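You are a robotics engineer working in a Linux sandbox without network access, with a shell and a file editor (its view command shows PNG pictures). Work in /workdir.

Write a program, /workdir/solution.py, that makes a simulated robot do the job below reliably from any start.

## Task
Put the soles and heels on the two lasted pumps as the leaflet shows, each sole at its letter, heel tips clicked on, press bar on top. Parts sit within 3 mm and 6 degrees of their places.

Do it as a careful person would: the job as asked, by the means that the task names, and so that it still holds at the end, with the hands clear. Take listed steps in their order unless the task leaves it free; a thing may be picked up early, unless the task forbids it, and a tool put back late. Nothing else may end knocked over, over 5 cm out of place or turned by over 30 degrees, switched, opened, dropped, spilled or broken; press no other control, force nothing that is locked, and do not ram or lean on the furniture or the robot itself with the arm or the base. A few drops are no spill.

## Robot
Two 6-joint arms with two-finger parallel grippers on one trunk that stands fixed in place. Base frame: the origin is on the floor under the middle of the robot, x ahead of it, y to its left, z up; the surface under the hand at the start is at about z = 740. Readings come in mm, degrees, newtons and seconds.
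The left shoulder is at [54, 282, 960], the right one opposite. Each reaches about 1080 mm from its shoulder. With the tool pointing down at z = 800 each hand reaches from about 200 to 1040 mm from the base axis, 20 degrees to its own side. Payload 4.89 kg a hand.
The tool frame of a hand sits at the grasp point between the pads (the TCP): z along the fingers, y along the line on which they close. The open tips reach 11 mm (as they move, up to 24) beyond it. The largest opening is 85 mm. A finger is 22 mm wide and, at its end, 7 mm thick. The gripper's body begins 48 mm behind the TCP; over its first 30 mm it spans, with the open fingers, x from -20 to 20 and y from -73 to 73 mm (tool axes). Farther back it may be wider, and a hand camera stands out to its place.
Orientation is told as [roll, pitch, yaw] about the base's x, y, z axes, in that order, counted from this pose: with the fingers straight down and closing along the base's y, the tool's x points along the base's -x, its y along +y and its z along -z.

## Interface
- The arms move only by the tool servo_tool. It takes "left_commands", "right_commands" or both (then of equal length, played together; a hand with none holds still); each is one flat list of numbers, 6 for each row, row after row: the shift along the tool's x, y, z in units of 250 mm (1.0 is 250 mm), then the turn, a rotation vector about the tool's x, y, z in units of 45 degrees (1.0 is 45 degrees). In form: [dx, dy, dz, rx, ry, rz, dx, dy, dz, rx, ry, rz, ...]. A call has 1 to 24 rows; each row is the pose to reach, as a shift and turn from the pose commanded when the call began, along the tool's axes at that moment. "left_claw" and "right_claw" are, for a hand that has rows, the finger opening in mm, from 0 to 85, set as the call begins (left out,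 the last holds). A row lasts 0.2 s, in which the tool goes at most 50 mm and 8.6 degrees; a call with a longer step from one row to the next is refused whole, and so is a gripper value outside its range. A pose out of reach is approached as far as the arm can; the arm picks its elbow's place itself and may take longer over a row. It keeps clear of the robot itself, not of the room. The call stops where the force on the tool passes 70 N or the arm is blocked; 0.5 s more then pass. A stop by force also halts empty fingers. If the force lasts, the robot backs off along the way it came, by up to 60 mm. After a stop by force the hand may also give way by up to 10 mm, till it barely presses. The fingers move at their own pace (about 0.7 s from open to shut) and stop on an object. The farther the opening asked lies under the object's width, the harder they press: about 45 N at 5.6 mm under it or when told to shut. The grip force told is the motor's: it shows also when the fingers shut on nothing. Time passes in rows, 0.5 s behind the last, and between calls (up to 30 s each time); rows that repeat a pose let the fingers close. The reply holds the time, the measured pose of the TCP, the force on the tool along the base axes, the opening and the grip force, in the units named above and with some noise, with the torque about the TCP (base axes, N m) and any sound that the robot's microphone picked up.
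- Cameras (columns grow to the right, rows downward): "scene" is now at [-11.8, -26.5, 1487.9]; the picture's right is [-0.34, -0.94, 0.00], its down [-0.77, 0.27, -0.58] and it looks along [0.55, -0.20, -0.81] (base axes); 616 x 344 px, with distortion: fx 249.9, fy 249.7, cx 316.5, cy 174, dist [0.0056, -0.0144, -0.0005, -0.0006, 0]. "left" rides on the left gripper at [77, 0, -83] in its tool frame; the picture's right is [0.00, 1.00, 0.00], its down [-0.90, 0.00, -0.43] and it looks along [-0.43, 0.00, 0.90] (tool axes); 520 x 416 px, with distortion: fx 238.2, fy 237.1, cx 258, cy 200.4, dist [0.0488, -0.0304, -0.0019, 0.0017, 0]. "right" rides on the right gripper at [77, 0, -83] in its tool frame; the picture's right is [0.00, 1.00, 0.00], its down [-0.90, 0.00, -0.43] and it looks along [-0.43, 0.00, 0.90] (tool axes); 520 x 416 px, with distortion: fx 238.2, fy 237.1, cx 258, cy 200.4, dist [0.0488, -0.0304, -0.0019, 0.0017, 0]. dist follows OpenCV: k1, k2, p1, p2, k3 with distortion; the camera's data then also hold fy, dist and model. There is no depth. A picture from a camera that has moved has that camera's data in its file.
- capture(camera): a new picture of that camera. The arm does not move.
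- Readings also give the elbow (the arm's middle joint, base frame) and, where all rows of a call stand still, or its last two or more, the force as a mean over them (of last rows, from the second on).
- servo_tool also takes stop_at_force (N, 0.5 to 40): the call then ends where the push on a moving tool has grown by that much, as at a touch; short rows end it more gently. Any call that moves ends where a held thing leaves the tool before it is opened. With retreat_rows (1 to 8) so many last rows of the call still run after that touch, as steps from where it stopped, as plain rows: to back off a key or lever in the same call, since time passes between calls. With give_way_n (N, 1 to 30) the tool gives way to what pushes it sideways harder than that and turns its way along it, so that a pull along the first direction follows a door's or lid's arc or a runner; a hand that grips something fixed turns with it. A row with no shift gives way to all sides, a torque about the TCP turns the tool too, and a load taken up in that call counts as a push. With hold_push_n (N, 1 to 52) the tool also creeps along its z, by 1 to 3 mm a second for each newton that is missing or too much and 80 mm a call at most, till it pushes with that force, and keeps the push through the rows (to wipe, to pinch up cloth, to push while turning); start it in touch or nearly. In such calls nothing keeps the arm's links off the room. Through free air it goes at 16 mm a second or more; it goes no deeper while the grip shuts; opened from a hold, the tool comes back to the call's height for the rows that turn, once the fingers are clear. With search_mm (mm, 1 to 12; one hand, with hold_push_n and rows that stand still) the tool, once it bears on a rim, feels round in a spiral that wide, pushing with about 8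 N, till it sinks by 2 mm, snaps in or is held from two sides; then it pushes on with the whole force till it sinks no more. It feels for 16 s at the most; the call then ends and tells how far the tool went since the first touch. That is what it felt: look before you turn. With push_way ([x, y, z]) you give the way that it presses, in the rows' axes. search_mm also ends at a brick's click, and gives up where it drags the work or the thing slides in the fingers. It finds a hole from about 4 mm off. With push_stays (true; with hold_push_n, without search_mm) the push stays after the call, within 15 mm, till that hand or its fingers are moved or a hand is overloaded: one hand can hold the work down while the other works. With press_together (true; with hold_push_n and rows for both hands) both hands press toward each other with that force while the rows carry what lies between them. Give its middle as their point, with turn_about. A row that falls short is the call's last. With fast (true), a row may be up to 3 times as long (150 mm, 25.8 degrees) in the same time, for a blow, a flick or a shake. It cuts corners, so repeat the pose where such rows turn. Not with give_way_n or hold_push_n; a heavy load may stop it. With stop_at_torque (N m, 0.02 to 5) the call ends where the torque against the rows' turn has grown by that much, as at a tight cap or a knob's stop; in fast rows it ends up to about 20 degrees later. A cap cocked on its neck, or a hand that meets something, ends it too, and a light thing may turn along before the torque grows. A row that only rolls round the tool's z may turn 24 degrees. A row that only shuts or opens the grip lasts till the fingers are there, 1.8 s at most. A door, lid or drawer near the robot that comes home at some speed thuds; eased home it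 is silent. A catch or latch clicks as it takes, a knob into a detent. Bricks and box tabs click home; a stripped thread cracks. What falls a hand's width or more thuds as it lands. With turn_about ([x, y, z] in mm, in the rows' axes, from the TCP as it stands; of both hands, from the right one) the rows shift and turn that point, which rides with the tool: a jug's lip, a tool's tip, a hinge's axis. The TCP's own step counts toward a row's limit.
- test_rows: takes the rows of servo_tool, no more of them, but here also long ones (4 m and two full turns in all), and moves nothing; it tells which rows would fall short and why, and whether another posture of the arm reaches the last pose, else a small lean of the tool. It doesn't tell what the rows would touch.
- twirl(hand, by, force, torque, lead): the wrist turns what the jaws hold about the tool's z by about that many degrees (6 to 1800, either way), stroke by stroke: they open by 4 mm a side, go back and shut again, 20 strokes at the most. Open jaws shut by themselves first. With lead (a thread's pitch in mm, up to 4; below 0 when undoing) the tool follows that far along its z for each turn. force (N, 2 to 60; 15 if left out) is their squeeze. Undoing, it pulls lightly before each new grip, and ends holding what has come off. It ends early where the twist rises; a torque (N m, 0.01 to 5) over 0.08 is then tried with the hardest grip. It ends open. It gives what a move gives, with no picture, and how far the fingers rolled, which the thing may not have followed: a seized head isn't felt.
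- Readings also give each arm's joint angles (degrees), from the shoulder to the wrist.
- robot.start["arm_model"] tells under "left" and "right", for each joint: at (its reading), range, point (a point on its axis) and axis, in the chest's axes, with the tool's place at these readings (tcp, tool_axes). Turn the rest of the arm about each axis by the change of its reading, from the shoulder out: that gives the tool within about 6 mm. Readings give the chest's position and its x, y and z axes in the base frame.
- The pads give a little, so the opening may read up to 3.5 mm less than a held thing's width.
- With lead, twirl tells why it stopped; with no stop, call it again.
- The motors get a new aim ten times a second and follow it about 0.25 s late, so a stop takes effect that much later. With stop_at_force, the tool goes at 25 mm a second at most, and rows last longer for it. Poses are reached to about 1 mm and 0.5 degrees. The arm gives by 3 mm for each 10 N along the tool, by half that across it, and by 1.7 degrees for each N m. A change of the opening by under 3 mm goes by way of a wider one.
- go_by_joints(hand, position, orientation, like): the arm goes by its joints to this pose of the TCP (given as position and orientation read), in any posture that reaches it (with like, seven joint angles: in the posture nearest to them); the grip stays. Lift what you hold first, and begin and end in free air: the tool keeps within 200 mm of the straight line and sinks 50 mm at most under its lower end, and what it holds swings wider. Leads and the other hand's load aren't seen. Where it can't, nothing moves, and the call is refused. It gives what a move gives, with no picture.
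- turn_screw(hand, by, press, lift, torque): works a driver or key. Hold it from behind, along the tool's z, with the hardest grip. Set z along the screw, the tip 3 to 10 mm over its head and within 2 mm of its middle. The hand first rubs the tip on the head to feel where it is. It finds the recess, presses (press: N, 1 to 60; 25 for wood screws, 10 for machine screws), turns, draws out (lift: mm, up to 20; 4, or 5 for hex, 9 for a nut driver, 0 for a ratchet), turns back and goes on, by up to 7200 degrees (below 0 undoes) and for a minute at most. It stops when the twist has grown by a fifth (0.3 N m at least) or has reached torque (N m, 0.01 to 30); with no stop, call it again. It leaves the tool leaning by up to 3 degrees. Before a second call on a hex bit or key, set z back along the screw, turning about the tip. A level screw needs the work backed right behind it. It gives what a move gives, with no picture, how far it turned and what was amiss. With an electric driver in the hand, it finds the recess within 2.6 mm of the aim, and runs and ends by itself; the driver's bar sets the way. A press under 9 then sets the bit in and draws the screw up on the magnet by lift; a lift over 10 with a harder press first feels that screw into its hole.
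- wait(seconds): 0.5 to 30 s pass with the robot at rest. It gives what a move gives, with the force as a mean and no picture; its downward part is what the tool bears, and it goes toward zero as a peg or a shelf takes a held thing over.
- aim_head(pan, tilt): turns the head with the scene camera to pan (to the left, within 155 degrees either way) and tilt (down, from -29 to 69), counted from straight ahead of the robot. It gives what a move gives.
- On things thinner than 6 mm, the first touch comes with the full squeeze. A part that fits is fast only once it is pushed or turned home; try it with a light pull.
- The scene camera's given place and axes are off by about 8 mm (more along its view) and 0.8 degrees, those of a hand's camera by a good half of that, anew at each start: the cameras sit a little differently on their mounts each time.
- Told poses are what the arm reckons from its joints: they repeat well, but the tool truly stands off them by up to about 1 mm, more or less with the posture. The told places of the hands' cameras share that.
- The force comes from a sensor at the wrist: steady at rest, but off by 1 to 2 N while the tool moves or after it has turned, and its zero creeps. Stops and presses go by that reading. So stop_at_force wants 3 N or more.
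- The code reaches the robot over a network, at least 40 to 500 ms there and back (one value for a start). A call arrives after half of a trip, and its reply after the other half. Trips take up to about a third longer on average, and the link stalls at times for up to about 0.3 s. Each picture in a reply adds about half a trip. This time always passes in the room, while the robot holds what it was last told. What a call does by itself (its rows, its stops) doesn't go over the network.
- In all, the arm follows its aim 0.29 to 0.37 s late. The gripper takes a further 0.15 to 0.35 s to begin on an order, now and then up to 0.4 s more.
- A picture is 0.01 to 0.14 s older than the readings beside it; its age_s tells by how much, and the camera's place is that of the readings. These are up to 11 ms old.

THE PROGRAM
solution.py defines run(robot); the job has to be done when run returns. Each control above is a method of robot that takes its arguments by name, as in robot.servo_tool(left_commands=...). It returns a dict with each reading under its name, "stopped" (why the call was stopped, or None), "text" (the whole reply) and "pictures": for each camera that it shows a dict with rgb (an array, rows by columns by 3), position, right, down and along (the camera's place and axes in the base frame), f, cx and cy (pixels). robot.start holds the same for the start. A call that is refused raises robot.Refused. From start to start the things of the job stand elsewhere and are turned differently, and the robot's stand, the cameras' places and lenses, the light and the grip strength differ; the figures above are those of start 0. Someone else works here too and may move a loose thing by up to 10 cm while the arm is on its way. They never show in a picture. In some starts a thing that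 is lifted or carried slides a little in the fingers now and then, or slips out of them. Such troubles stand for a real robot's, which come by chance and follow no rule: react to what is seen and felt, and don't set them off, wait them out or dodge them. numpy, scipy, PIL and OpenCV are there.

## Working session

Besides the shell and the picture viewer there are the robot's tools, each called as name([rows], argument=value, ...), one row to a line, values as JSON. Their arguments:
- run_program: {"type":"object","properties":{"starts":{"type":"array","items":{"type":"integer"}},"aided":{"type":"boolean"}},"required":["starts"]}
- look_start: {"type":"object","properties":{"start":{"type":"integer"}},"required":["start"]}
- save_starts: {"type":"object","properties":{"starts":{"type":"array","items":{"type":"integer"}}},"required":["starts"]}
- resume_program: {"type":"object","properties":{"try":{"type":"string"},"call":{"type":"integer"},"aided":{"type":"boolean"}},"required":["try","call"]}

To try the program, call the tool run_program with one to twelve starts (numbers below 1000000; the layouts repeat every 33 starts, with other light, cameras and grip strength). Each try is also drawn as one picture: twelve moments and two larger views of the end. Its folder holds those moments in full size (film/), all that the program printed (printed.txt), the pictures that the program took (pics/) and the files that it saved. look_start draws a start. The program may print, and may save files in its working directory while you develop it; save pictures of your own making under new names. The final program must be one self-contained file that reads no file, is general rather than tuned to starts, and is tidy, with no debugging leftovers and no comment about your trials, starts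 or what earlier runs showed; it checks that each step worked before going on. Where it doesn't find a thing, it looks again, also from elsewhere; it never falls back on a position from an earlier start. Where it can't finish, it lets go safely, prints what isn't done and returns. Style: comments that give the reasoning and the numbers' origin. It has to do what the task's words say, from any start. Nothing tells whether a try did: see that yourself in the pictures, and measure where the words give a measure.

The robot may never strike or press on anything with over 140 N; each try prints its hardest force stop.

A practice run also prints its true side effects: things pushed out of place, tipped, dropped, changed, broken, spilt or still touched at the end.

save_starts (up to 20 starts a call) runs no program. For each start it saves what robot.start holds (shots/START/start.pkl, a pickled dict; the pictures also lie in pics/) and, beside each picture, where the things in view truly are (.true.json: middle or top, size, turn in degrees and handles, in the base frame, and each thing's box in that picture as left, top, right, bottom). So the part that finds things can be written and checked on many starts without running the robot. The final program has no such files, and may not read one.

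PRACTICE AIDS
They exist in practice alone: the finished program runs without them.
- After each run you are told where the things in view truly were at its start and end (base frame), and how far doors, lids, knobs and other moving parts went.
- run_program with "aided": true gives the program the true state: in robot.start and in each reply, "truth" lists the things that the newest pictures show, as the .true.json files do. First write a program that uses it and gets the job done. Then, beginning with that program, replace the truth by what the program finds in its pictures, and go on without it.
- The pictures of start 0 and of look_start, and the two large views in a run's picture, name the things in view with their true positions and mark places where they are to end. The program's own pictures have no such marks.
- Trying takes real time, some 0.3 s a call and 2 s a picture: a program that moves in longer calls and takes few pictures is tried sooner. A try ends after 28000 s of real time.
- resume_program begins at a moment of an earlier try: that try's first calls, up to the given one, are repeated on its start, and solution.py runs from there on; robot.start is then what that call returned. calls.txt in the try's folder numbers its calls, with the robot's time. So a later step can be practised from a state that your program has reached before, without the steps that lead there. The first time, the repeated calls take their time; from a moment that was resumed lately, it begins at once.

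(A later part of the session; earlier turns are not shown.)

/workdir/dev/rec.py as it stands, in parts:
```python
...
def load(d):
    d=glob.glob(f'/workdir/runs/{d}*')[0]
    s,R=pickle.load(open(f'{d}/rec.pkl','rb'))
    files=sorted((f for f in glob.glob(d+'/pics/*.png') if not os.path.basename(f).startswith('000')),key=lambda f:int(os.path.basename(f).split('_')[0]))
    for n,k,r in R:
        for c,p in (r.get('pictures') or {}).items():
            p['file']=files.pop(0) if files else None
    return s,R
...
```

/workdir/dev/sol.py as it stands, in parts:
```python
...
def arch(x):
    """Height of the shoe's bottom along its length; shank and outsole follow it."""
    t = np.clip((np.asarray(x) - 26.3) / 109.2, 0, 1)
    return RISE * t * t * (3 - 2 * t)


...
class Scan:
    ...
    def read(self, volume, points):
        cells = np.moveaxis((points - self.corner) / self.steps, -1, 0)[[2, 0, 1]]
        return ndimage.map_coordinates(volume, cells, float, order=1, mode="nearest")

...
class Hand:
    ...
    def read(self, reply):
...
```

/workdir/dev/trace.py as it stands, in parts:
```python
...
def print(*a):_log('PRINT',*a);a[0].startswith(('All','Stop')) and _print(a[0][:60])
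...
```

```bash
cd /workdir && ls runs/027_start311 runs/027_start311/film && ls runs/027_start311/pics | tail -12 && head -5 runs/027_start311/calls.txt | cut -c1-250 && grep -c -i -E "snap|click|pop|thud" runs/027_start3*/calls.txt
```

```text
runs/027_start311:
calls.txt
film
film.png
pics
printed.txt
solution.py

runs/027_start311/film:
00_0s.png
01_46s.png
02_87s.png
03_168s.png
04_255s.png
05_366s.png
06_507s.png
07_696s.png
08_952s.png
09_1117s.png
10_1305s.png
11_1495s.png
816_right.json
816_right.png
823_right.json
823_right.png
825_right.json
825_right.png
828_right.json
828_right.png
835_right.json
835_right.png
837_right.json
837_right.png
1 9.3 s servo_tool
2 13.2 s servo_tool
3 13.3 s capture
4 16.8 s servo_tool
5 16.8 s capture
runs/027_start300/calls.txt:0
runs/027_start301/calls.txt:0
runs/027_start302/calls.txt:0
runs/027_start303/calls.txt:0
runs/027_start304/calls.txt:0
runs/027_start305/calls.txt:0
runs/027_start306/calls.txt:0
runs/027_start307/calls.txt:0
runs/027_start308/calls.txt:0
runs/027_start309/calls.txt:0
runs/027_start310/calls.txt:0
runs/027_start311/calls.txt:0
```

View /workdir/runs/027_start311/film.png

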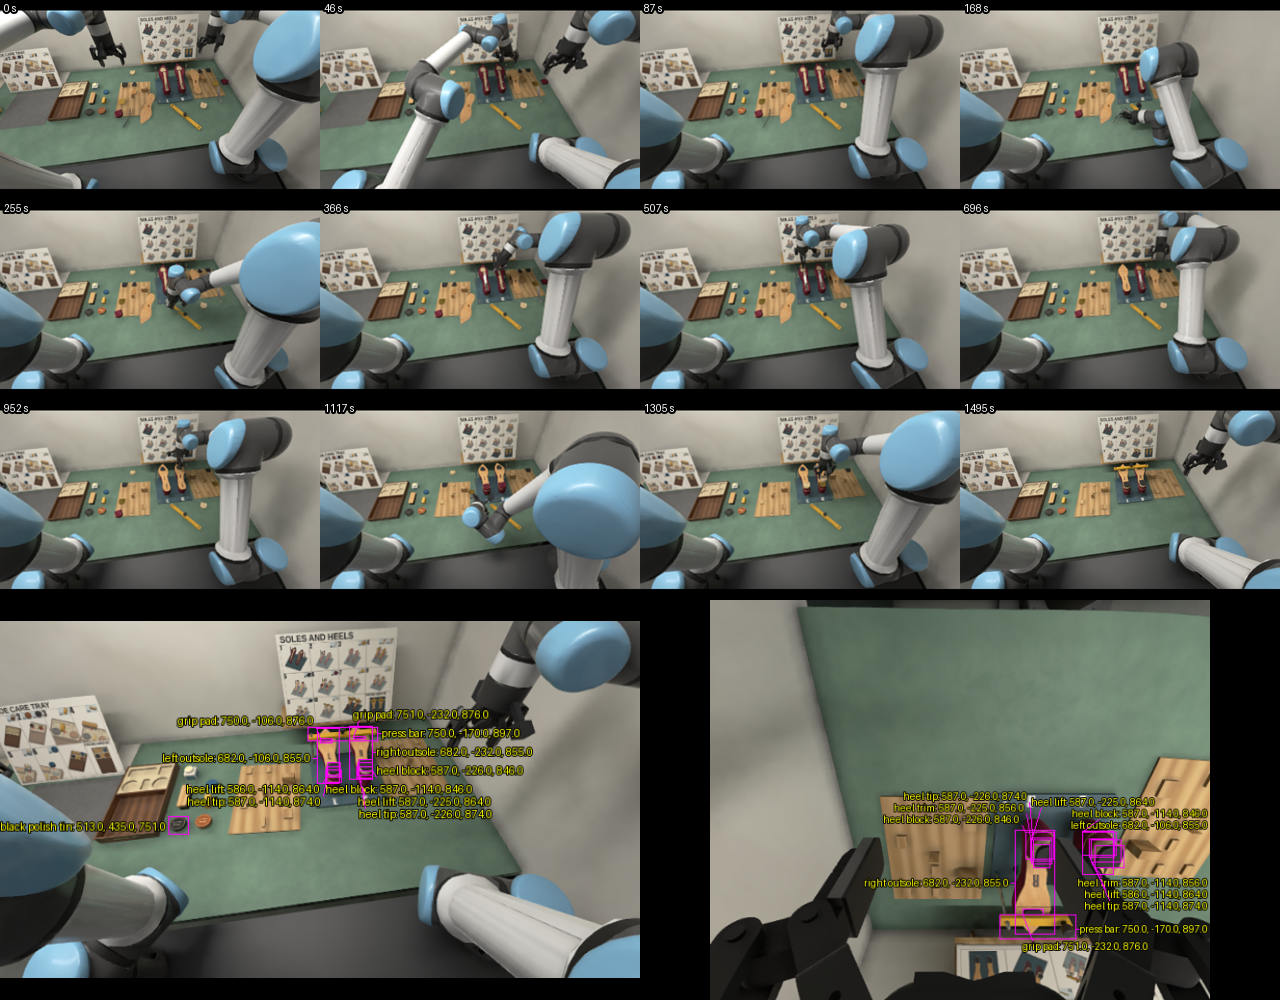

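```bash
cd /workdir && cat > dev/f1.py <<'E'
import sys,glob,json,cv2,numpy as np
d=sys.argv[1];P=np.array(eval(sys.argv[2]),float);lo,hi=int(sys.argv[3]),int(sys.argv[4])
tiles=[]
for f in sorted(glob.glob(d+'/pics/*_right.json')+glob.glob(d+'/pics/*_left.json')):
    n=int(f.split('/')[-1].split('_')[0])
    if not lo<=n<=hi:continue
    c=json.load(open(f));c=c.get('camera',c) if isinstance(c.get('camera'),dict) else c
    v=P-np.array(c['position']);z=v@c['along']
    if not 50<z<190:continue
    fx=c.get('f',c.get('fx'));u=c['cx']+fx*(v@c['right'])/z;w=c['cy']+fx*(v@c['down'])/z
    r=int(fx*42/z)
    if not(r<u<520-r and r<w<416-r):continue
    im=cv2.imread(f[:-4]+'png')[int(w)-r:int(w)+r,int(u)-r:int(u)+r]
    im=cv2.resize(im,(200,200),interpolation=cv2.INTER_CUBIC);cv2.putText(im,str(n),(3,14),0,.5,(0,255,0),1);tiles.append(im)
print(len(tiles))
tiles=tiles[:30]
while len(tiles)%6:tiles.append(tiles[0]*0)
cv2.imwrite('dev/sheet_f1.png',np.vstack([np.hstack(tiles[i:i+6]) for i in range(0,len(tiles),6)]))
E
python3 dev/f1.py runs/027_start311 "[587,-114,858]" 500 840
```

```text
32
```

View /workdir/dev/sheet_f1.png

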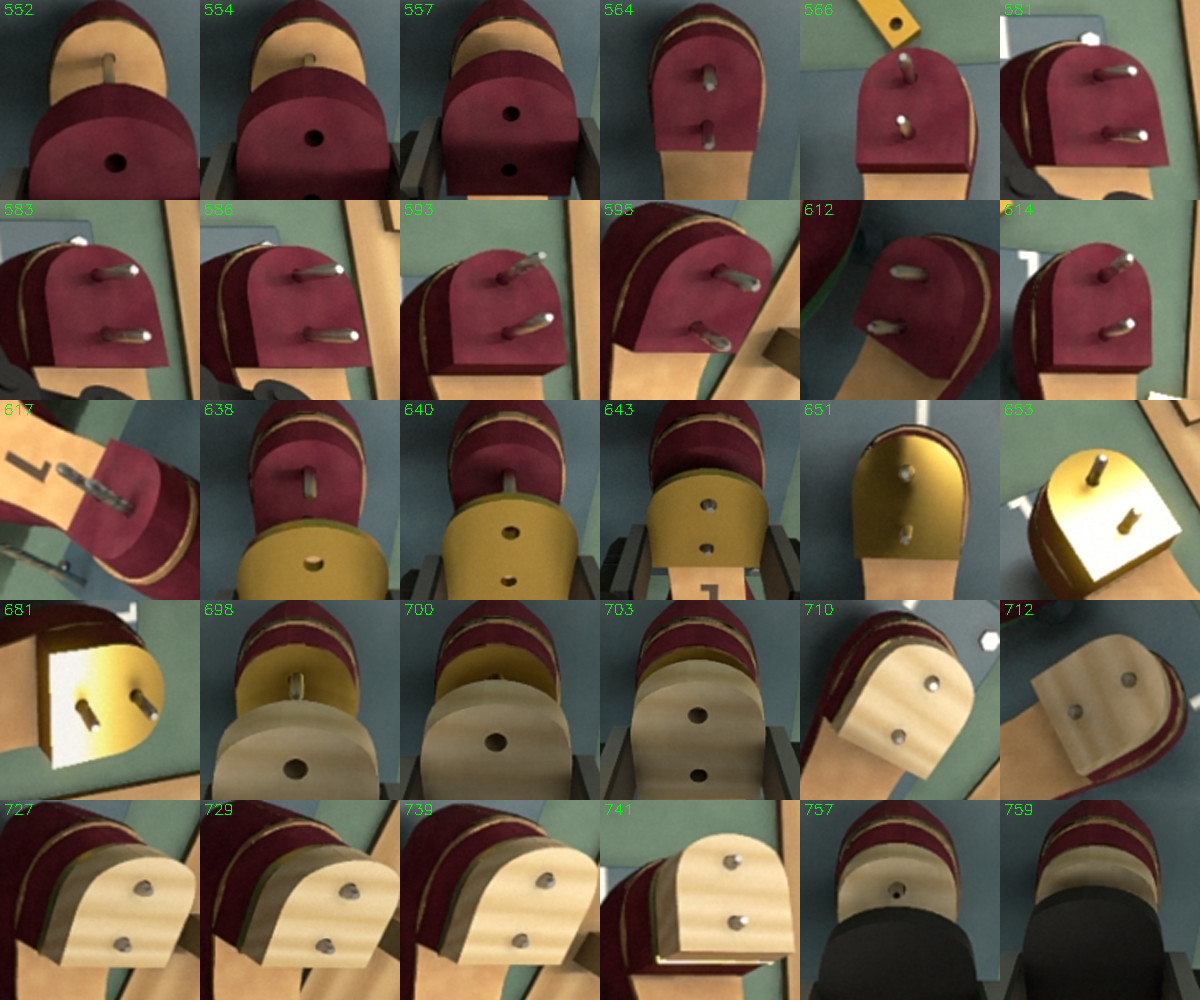

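```bash
cd /workdir && cat > dev/f2.py <<'E'
import sys,glob,json,cv2,numpy as np
d='runs/027_start311/pics/'
ns=sorted(int(f.split('/')[-1].split('_')[0]) for f in glob.glob(d+'*_right.png'))
print([n for n in ns if 590<n<685])
E
python3 dev/f2.py; python3 dev/f1.py runs/027_start311 "[587,-226,880]" 655 690; cp dev/sheet_f1.png dev/sheet_f2.png; sed -n '/^class Cobbler/,$p' solution.py | sed -n '1,700p' | wc -l; grep -n "^class \|^def " solution.py | sed -n '30,120p'
```

```text
[593, 595, 597, 599, 602, 612, 614, 617, 619, 621, 623, 625, 627, 631, 638, 640, 643, 651, 653, 655, 657, 660, 667, 669, 672, 679, 681]
5
242
293:def heel_part(name, colour, foot, head, height, pierced=True):
298:def parts_board(side):
331:class Step:
346:def leaflet():
357:class Thing:
382:class Jig:
436:def finger_reach(opening):
441:def gripper_blocks(opening):
453:def block_points(half_width, outline, spacing):
461:def finger_points(opening):
466:def body_points(opening):
499:def sample(image, pixels):
503:class Picture:
639:def nudged(pose, step, centre):
644:def solve(errors, guess, spread, weight, scale):
657:def fit(kind, pose, pictures, reaches=(4, 2.5, 1.5, 1.5), spread=(10,) * 6, masks=None, pivot=None, start=(0,) * 6):
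683:def support(edges, pose, pictures, masks=None):
693:def spot_jig(picture, jig, guess, reach, step):
712:def calibrate(hand, pictures, jig, guess):
747:class Scan:
933:class Hand:
1058:class Setback(Exception):
1062:class Workplace:
1230:class Lookout(Workplace):
1351:def across(kind, x):
1362:def lengthwise(kind):
1366:def askew(kind, heading):
1373:def by_faces(sites):
1379:def grip_sites(kind, only_to_move, ahead):
1396:class Grip:
1433:def standing(kind, pose):
1438:def possible_grips(thing, only_to_move, between):
1467:def along(pose, offsets, spacing=10):
1474:class Planner(Lookout):
1630:class Handler(Planner):
1788:class Cobbler(Handler):
2016:def run(robot):
```

View /workdir/dev/sheet_f2.png

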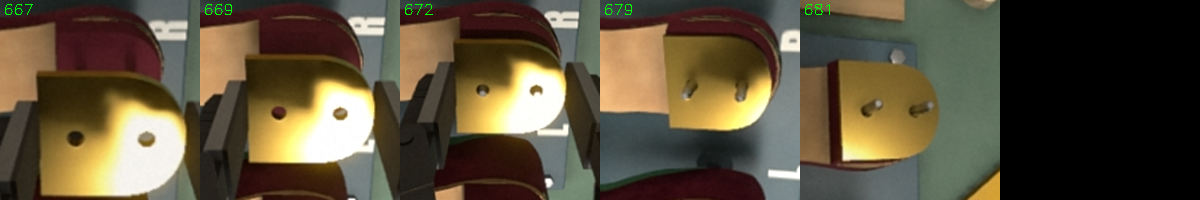

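```bash
cd /workdir && cat > dev/f3.py <<'E'
"""Plan views of each shoe's bottom, from the last picture that shows shank and cork uncovered; 3 mm band drawn."""
import sys,glob,json,cv2,numpy as np
sys.path.insert(0,'dev');import sol as S
run=sys.argv[1];Js=dict(a.split(':') for a in sys.argv[2:])
K=2.3
xs=np.arange(-35,222,1/K);ys=np.arange(-35,35,1/K)
X,Y=np.meshgrid(xs,ys[::-1])
def proj(c,P):
    v=P-np.array(c['position']);R=np.array([c['right'],c['down'],c['along']]);q=v@R.T
    z=np.maximum(q[...,2],1);a,b=q[...,0]/z,q[...,1]/z;k1,k2,p1,p2,k3=c['dist'];r=np.minimum(a*a+b*b,2.5);g=1+k1*r+k2*r*r
    fx=c.get('f',c.get('fx'))
    return c['cx']+fx*(a*g+2*p1*a*b+p2*(r+2*a*a)),c['cy']+c['fy']*(b*g+p1*(r+2*b*b)+2*p2*a*b),q[...,2]
rows=[]
for s,J in Js.items():
    row=[]
    for side in(1,-1):
        o=np.array([587,float(J)+side*56,835.]);best=None
        for f in sorted(glob.glob(f'runs/{run}_start{s}/pics/*t.json')):
            n=int(f.split('/')[-1].split('_')[0])
            c=json.load(open(f))
            T=o+np.array([[163,side*6.3,36],[0,18,0],[0,-18,0],[60,15,S.arch(60)],[60,-15,S.arch(60)],[120,side*25,34],[60,0,S.arch(60)]])
            u,v,z=proj(c,T)
            if z.max()>290 or z.min()<60 or u.min()<5 or u.max()>515 or v.min()<5 or v.max()>330:continue
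            im=cv2.imread(f[:-4]+'png');px=cv2.blur(im,(3,3))[v.astype(int),u.astype(int)].astype(float)
            red=px[:,2]/(px[:,1]+3)
            if (red[1:6]>1.9).all() and px[0,2]>px[0,0]*1.6:best=(n,c,im)
        t=np.zeros(X.shape+(3,),np.uint8)
        if best:
            n,c,im=best;u,v,z=proj(c,o+np.stack([X,Y+side*4,S.arch(X)],-1))
            t=cv2.remap(im,np.float32(u),np.float32(v),cv2.INTER_CUBIC)
        cv2.putText(t,f"{s}{'LR'[side<0]} #{best and best[0]}",(3,14),0,.5,(0,255,0),1);row.append(t)
    rows.append(np.hstack(row))
for i in range(0,len(rows),6):cv2.imwrite(f'dev/sheet_f3_{i//6}.png',np.vstack(rows[i:i+6]))
E
OMP_NUM_THREADS=1 timeout 500 python3 dev/f3.py 027 300:-220 301:-220 302:-320 303:-270 304:-270 305:-320 306:-220 307:-220 308:-220 309:-220 310:-220 311:-170
```

```text
(no output)
```

View /workdir/dev/sheet_f3_0.png

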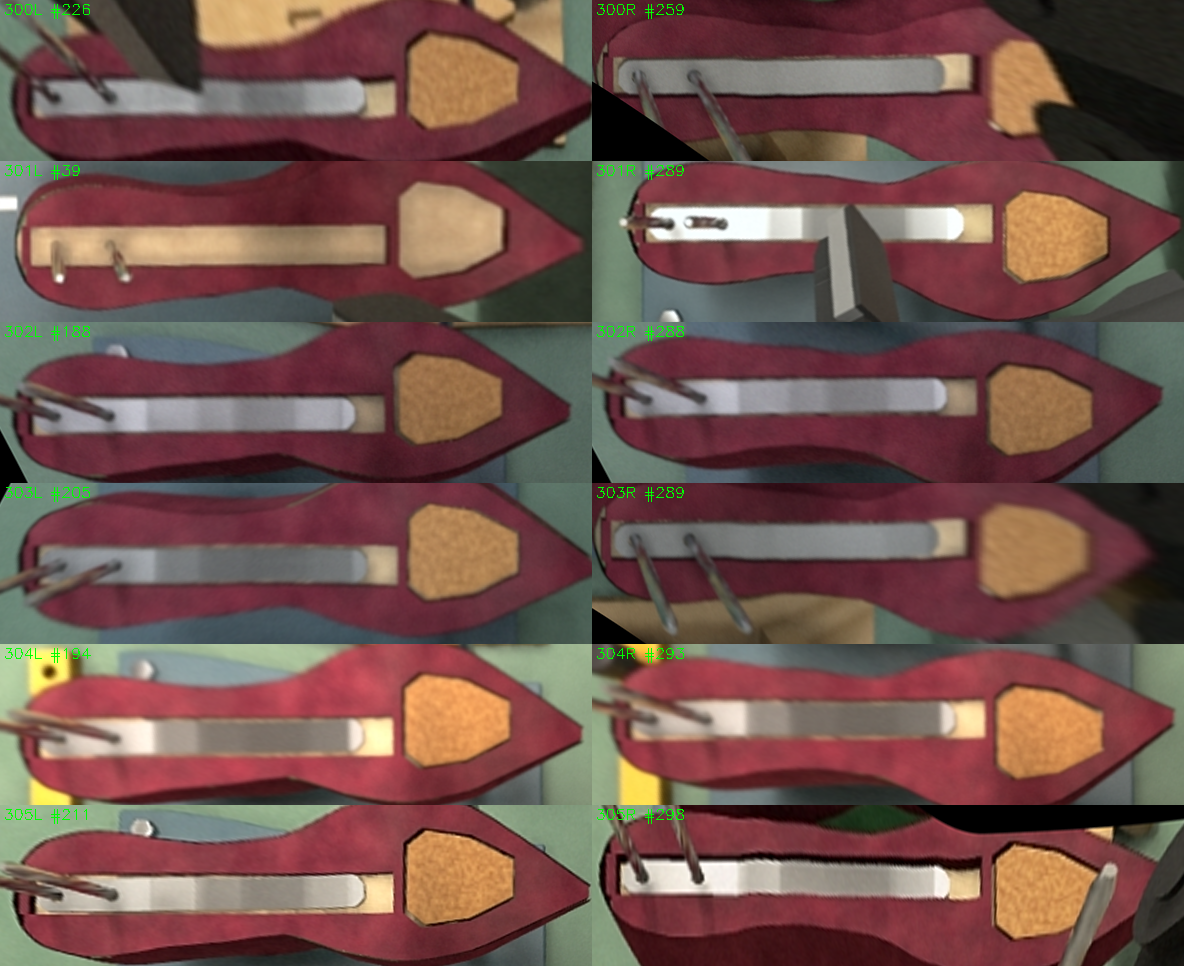

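View /workdir/dev/sheet_f3_1.png

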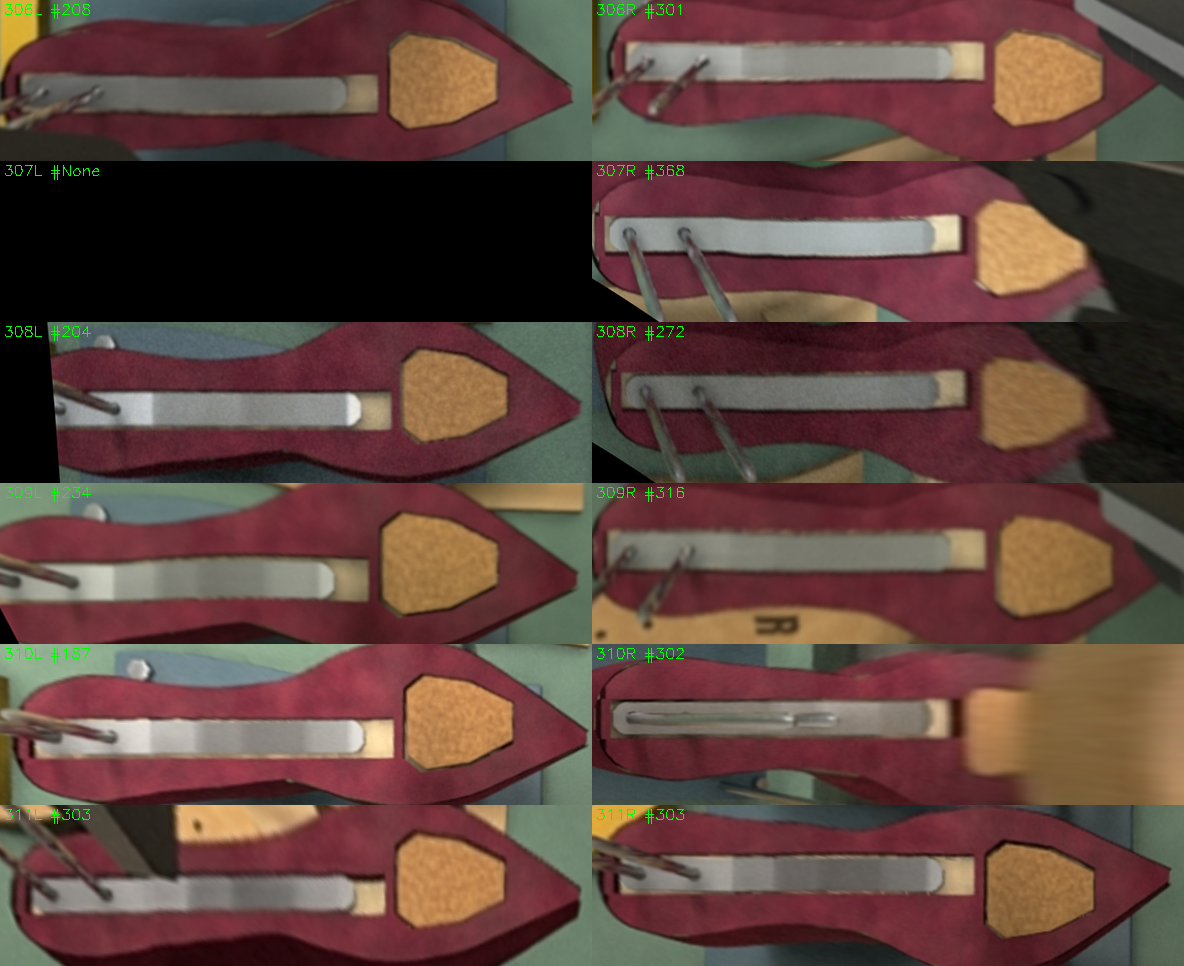

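```bash
cd /workdir && cat > dev/f4.py <<'E'
import sys,glob,json,cv2,numpy as np
src=open('dev/f3.py').read().split('rows=[]')[0].replace("run=sys.argv[1];Js=dict(a.split(':') for a in sys.argv[2:])","")
exec(src)
rows=[]
for s,J,side,lo,hi in((301,-220,1,150,290),(307,-220,1,200,368),(310,-220,-1,170,302)):
    o=np.array([587,J+side*56,835.]);c_=[]
    for f in sorted(glob.glob(f'runs/027_start{s}/pics/*t.json')):
        n=int(f.split('/')[-1].split('_')[0])
        if not lo<=n<=hi:continue
        c=json.load(open(f));T=o+np.array([[163,side*6.3,36],[60,15,S.arch(60)],[60,-15,S.arch(60)],[120,side*25,34],[200,side*3,36]])
        u,v,z=proj(c,T)
        if z.max()>300 or z.min()<50 or u.min()<5 or u.max()>515 or v.min()<5 or v.max()>400:continue
        im=cv2.imread(f[:-4]+'png');px=cv2.blur(im,(3,3))[v.astype(int),u.astype(int)].astype(float)
        if ((px[1:,2]/(px[1:,1]+3))>1.6).sum()>=3 and px[0,2]>px[0,0]*1.5:c_.append((n,c,im))
    print(s,[a[0] for a in c_]);row=[]
    for n,c,im in (c_[0],c_[len(c_)//2],c_[-2 if len(c_)>1 else -1],c_[-1]):
        u,v,z=proj(c,o+np.stack([X,Y+side*4,S.arch(X)],-1));t=cv2.remap(im,np.float32(u),np.float32(v),cv2.INTER_CUBIC)
        cv2.putText(t,f"{s}{'LR'[side<0]} #{n}",(3,14),0,.5,(0,255,0),1);row.append(t)
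    rows+=[np.hstack(row[:2]),np.hstack(row[2:])]
cv2.imwrite('dev/sheet_f4.png',np.vstack(rows))
E
OMP_NUM_THREADS=1 timeout 300 python3 dev/f4.py
```

```text
301 [192, 194, 202, 204]
307 [301]
310 [189, 232, 234, 242, 244, 272, 285, 287]
```

View /workdir/dev/sheet_f4.png

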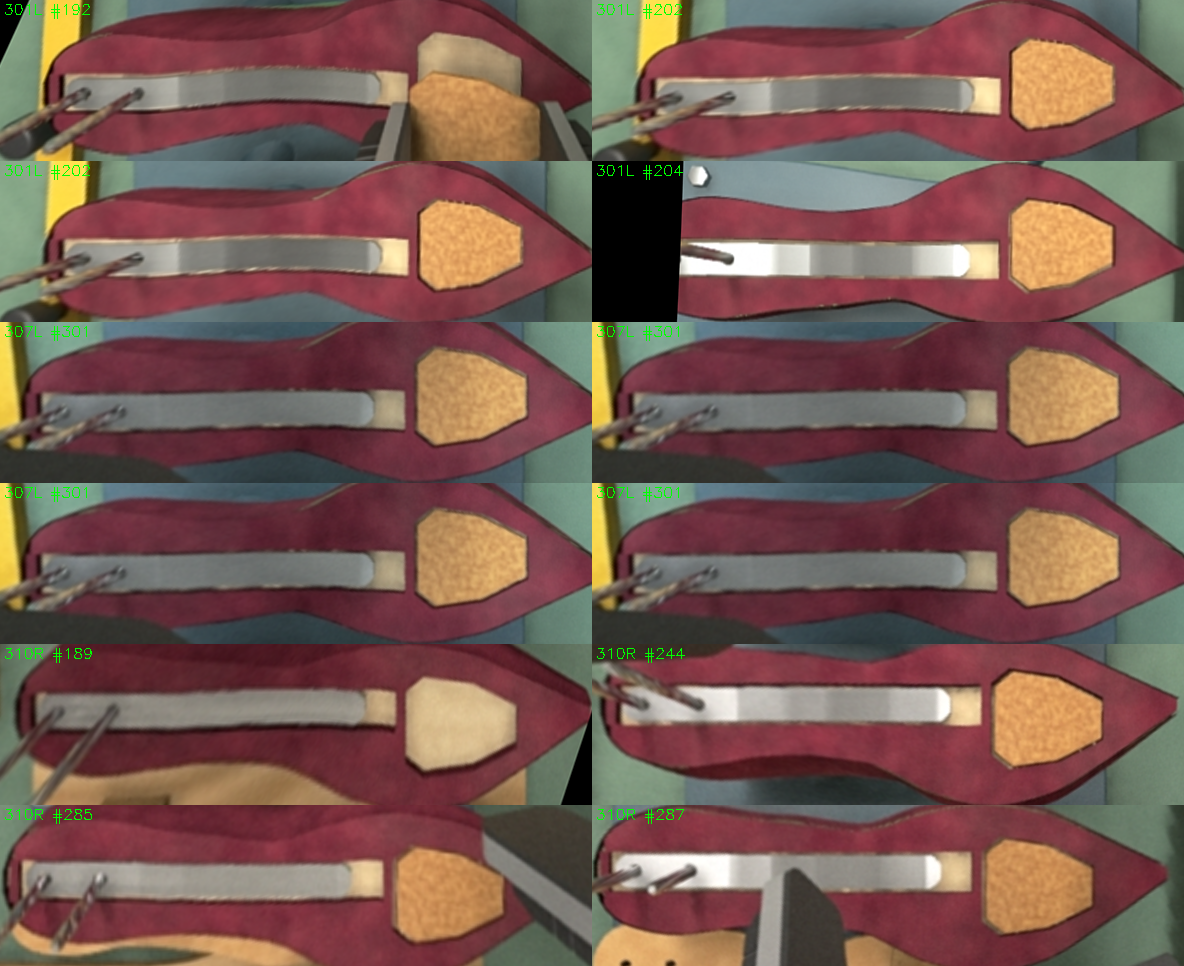

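```bash
cd /workdir && sed -n '1785,2029p' solution.py
```

```text
# The job
# ------------------------------------------------------------------------------------------------

class Cobbler(Handler):
    def clicked(self):
        """Whether the last that was heard of a tip is the snap as it latches, not the pop as it comes loose."""
        heard = " ".join(self.events)
        return max(heard.rfind("snap"), heard.rfind("click")) > heard.rfind("pop")

    def line_up(self, grip, step, height):
        """Hold the part over its place, as it now sits in the fingers."""
        for _ in range(3):
            grip.hand.play(grip.hand.line(grip.over(height), 20) + [grip.over(height)])
            if not self.sight(grip):
                return
            if self.check_place(grip, step) > 15:
                raise Setback("the %s has slid too far in the fingers" % grip.kind.name)

    def lower(self, grip, step):
        """Bring the part down over its pins or into its pocket. Says whether it got there."""
        hand = grip.hand

        def sink(height, force, stride, guided=True):
            goal = shift((height - grip.height()) * UP) @ hand.pose if guided else grip.over(height)
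            hand.feel(goal, force, stride)
            nearly = grip.drop + (2.5 if step.kind is TIP else 4.5)
            return grip.height() < max(height + 1.2, nearly) or self.clicked() or self.lost(grip)

        hand.play(hand.line(grip.over(max(step.entry, grip.drop) + 4), 4))
        if not step.pinned:
            return sink(grip.drop - 1, 5, 1, False)
        entered = sink(max(step.entry - 8, -2), 6, 1.2, False)
        if entered and step.entry > 12 and not self.lost(grip):
            if self.sight(grip):  # a thin part that misses the pins just tips in the fingers
                return False
            entered = sink(grip.drop + 3, 8, 2.5) and sink(grip.drop - 3, 5, 1.2)
        if not entered:
            hand.push(7, search_mm=3)
        return entered or sink(grip.drop - 3, 6, 1.5)

    def thread_on(self, grip, step):
        hand = grip.hand
        self.line_up(grip, step, step.clear)
        for _ in range(3):
            self.line_up(grip, step, max(step.entry, grip.drop) + 10)
            if self.lower(grip, step):
                return
            hand.rise(step.entry + 12 - grip.height(), 5)
        raise Setback("the %s doesn't go on" % step.kind.name)

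    def put_on(self, grip, step):
        hand = grip.hand
        self.move(hand, grip.over(step.clear))
        try:
            self.thread_on(grip, step)
        except Setback:
            if not self.lost(grip):  # what slips out here may well have fallen into place
                hand.rise(step.clear - grip.height(), 5)
                raise
        if step.kind is TIP and not self.clicked() and not self.lost(grip):
            hand.push(14)  # it would slide in the fingers at a little over 20 N
        self.let_go(grip)
        step.goal, step.thing = grip.goal, Thing(step.kind, grip.goal)
        step.thing.fitted = True
        self.things.append(step.thing)

    def reach_down(self, step, site, opening, depth):
        """Bring the fingertips down to a site on the work. Gives their pose there, and whether they touched."""
        hand = self.right
        poses = np.array([step.goal @ site @ shift(UP * finger_reach(opening)) @ DOWN @ turn([0, 0, flip])
                          for flip in (0, 180)])
        room = np.minimum(np.minimum(self.link_room(hand, poses), self.room(poses, body_points(opening))), 10)
        pose = poses[np.argmax(room - 0.001 * np.abs(hand.posture(poses)[1] - hand.posture(hand.pose)[1]))]
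        self.use(hand)
        self.move(hand, shift(step.clear * UP) @ pose, opening)
        return pose, hand.feel(shift(7 * UP) @ pose, 6, 4) or hand.feel(shift(-depth * UP) @ pose, 5)

    def touch(self, step, site, opening, force=5):
        """Set the fingertips on a site with this force, and lift them. Gives how high over the site they rested."""
        pose, _ = self.reach_down(step, site, opening, 2)
        self.right.push(force)
        height = (self.right.pose - pose)[2, 3]
        self.right.rise(step.clear)
        return height

    def gauge(self, step):
        """How much too high a part stands over the rim of its recess.

        Pictures can't tell: the gap round a part is as dark as the part. Touching the rim as well
        as the part takes out the arm's error.
        """
        frame, _, thickness = across(step.kind, 105 if step.kind is SHANK else 0)
        beside = np.array([0, 23 * step.side, 0] if step.kind is SHANK else [40, 0, 0])
        astray = (inverse(step.goal @ frame) @ step.thing.pose @ frame)[:3, 3] @ unit(beside)
        beside = beside + max(astray, 0) * unit(beside)  # or the fingers would meet the part, not the rim
        rim = self.touch(step, frame @ shift(beside + step.recess * UP), 0)
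        return self.touch(step, frame @ shift(0, 0, max(thickness, step.recess)), 0) - rim

    def square_up(self, step):
        """Centre a part: at each site, one finger and then the other pushes it as far as its place."""
        kind, hand = step.kind, self.right
        sites = ([across(kind, 105 if kind is SHANK else 140)] if step.pinned
                 else [across(kind, 24), across(kind, -10), lengthwise(kind)])
        for frame, width, thickness in sites:
            # The fingers come down beside the part, both as it was seen and as it should lie.
            local = apply(inverse(step.goal @ frame) @ step.thing.pose, kind.skin)
            sides = np.r_[local[np.abs(local[:, 0]) < 13, 1], -width / 2, width / 2]
            aside, opening = (sides.min() + sides.max()) / 2, min(np.ptp(sides) + 10, 85)
            height = 0.3 * thickness
            if step.recess:  # it rests on the rim, so they must pass just over that
                height += step.recess + min(self.touch(step, frame @ shift(0, aside, step.recess), opening), 2)
            pose, blocked = self.reach_down(step, frame @ shift(0, aside, height), opening, 0)
            play = (hand.opening - width) / 2
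            for offset in () if blocked else (play, -play, 0):
                goal = shift((offset - aside) * (step.goal @ frame)[:3, 1]) @ pose
                hand.feel(goal, 8, way=(goal - hand.pose)[:3, 3])
            hand.rise(step.clear)

    def press(self, step, force):
        """Press a part down, the fingertips on both sides of its pins. Gives how much too high it stays."""
        top = shift(UP * step.kind.slabs[-1].top(np.zeros(1)))
        return self.touch(step, top, 0 if step.kind in (BAR, TIP) else 14, force)

    def inspect(self, step):
        """Measure the part. Gives how far it is off: in height, in degrees, and sideways at its ends."""
        kind, new = step.kind, self.look_closely(self.right, step.thing)
        self.things.remove(step.thing)
        step.thing = new
        if new is None:
            self.look_around(apply(step.goal, kind.centre))
            raise Setback("the %s is not at its place" % kind.name)
        new.fitted = True
        self.things.append(new)
        off = inverse(step.goal) @ new.pose
        aside = np.linalg.norm((apply(off, kind.skin) - kind.skin)[:, :2], axis=1).max()
        return (apply(off, kind.centre) - kind.centre)[2], gap(off, np.eye(4))[1], aside

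    @staticmethod
    def nearly_on(step, thing):
        """Whether pushing and pressing can bring the part home from where it is."""
        aside = np.linalg.norm((thing.centre - apply(step.goal, step.kind.centre))[:2])
        return aside < (7 if step.pinned else 16) and gap(thing.pose, step.goal)[1] < (15 if step.pinned else 35)

    def settle(self, step):
        """See that the part sits right, and help it if it doesn't."""
        for round_ in range(6 if step.recess else 3):
            height, degrees, aside = self.inspect(step)
            if not self.nearly_on(step, step.thing):
                break
            if step.recess:
                # On the rim, its middle is too high by half the recess or more.
                if (aside < 4.5 or round_ > 1) and -2.2 < self.gauge(step) < 0.7:
                    return
                self.square_up(step)
            elif step.kind in SOLES.values() and aside > 2.5 and round_ < 2:
                self.square_up(step)
            elif step.kind is TIP:  # even after a click: opening fingers draw back, and may pull it loose
                proud = self.press(step, 25 + 10 * round_)
                if self.clicked() or round_ and proud < 2:
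                    return
            elif (height < 1.7 and degrees < 3.5 or self.press(step, 12) < 2) and aside < 5:
                return
        step.thing.fitted, step.thing = False, None
        raise Setback("it doesn't sit right, and has to come off again")

    def uncover(self):
        """Move aside an outsole that has room under it for a part, and look there."""
        raised = [sole for kind in SOLES.values() for sole in self.loose(kind) if sole.centre[2] > BENCH + 10]
        if raised:
            sole = max(raised, key=lambda sole: sole.centre[2])
            self.take(sole, None)
            self.free_hands()
            self.look_around(sole.centre)

    def locate(self, step):
        """The loose part for this step. Of twins, the one that lies more to the shoe's side."""
        on_jig = functools.partial(self.look_around, apply(self.jig_pose, self.jig.centre))
        for search in () if self.loose(step.kind) else (self.survey, on_jig, self.uncover, self.uncover):
            search()
            if any(thing.merit > SURE for thing in self.loose(step.kind)):
                break
        if not self.loose(step.kind):
            raise Setback("no %s is to be seen" % step.kind.name)
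        return max(self.loose(step.kind),
                   key=lambda thing: (thing.merit > SURE, self.on_shoes(thing), step.side * thing.centre[1]))

    def fetch(self, step):
        try:
            return self.take(self.locate(step), step)
        except Setback:
            for thing in self.loose(step.kind):  # what won't come off again is given another chance
                if step.goal is not None and self.on_shoes(thing) and self.nearly_on(step, thing):
                    step.thing, thing.fitted = thing, True
            raise

    def follow_sole(self, step):
        """A pad's pocket is in the outsole, which has some play on the pins."""
        sole = next(thing for thing in self.things if thing.kind is SOLES[step.side])
        lying = inverse(self.jig_pose) @ sole.pose
        pocket = apply(lying, np.r_[POCKET * [1, step.side], RISE + LEATHER])
        step.places = [flat([*pocket[:2], RISE + LEATHER], heading_of(lying))]

    def do(self, step):
        if step.kind is PAD:
            self.follow_sole(step)
        for _ in range(12):
            try:
                self.free_hands()
                if not step.thing:
                    grip = self.fetch(step)
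                    if grip.goal is None:  # it was only to be moved
                        continue
                    self.put_on(grip, step)
                self.settle(step)
                return
            except Setback as trouble:
                print("%s: %s" % (step.name, trouble))
        raise Setback("no success with the " + step.name)

    def withdraw(self):
        """Leave the hands empty and clear of the work."""
        for hand in self.hands:
            with contextlib.suppress(Setback):
                self.free_hands()
            if hand.grip:  # there is no way to a free spot, so set it down where it is
                hand.feel(shift((BENCH - hand.pose[2, 3]) * UP) @ hand.pose, 5, 4)
                self.let_go(hand.grip)
            with contextlib.suppress(Setback):
                self.move(hand, self.rest_pose(hand), 85)


def run(robot):
    cobbler, steps = Cobbler(robot), leaflet()
    try:
        cobbler.find_jig()
        cobbler.survey()
        while steps:
            cobbler.do(steps[0])
            del steps[0]
    except Setback as trouble:  # later parts would cover the fault, so the work ends here
        print("Stopped: %s. Not done: %s." % (trouble, ", ".join(step.name for step in steps)))
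    else:
        print("All parts are on.")
    if cobbler.jig_pose is not None:
        cobbler.withdraw()
```

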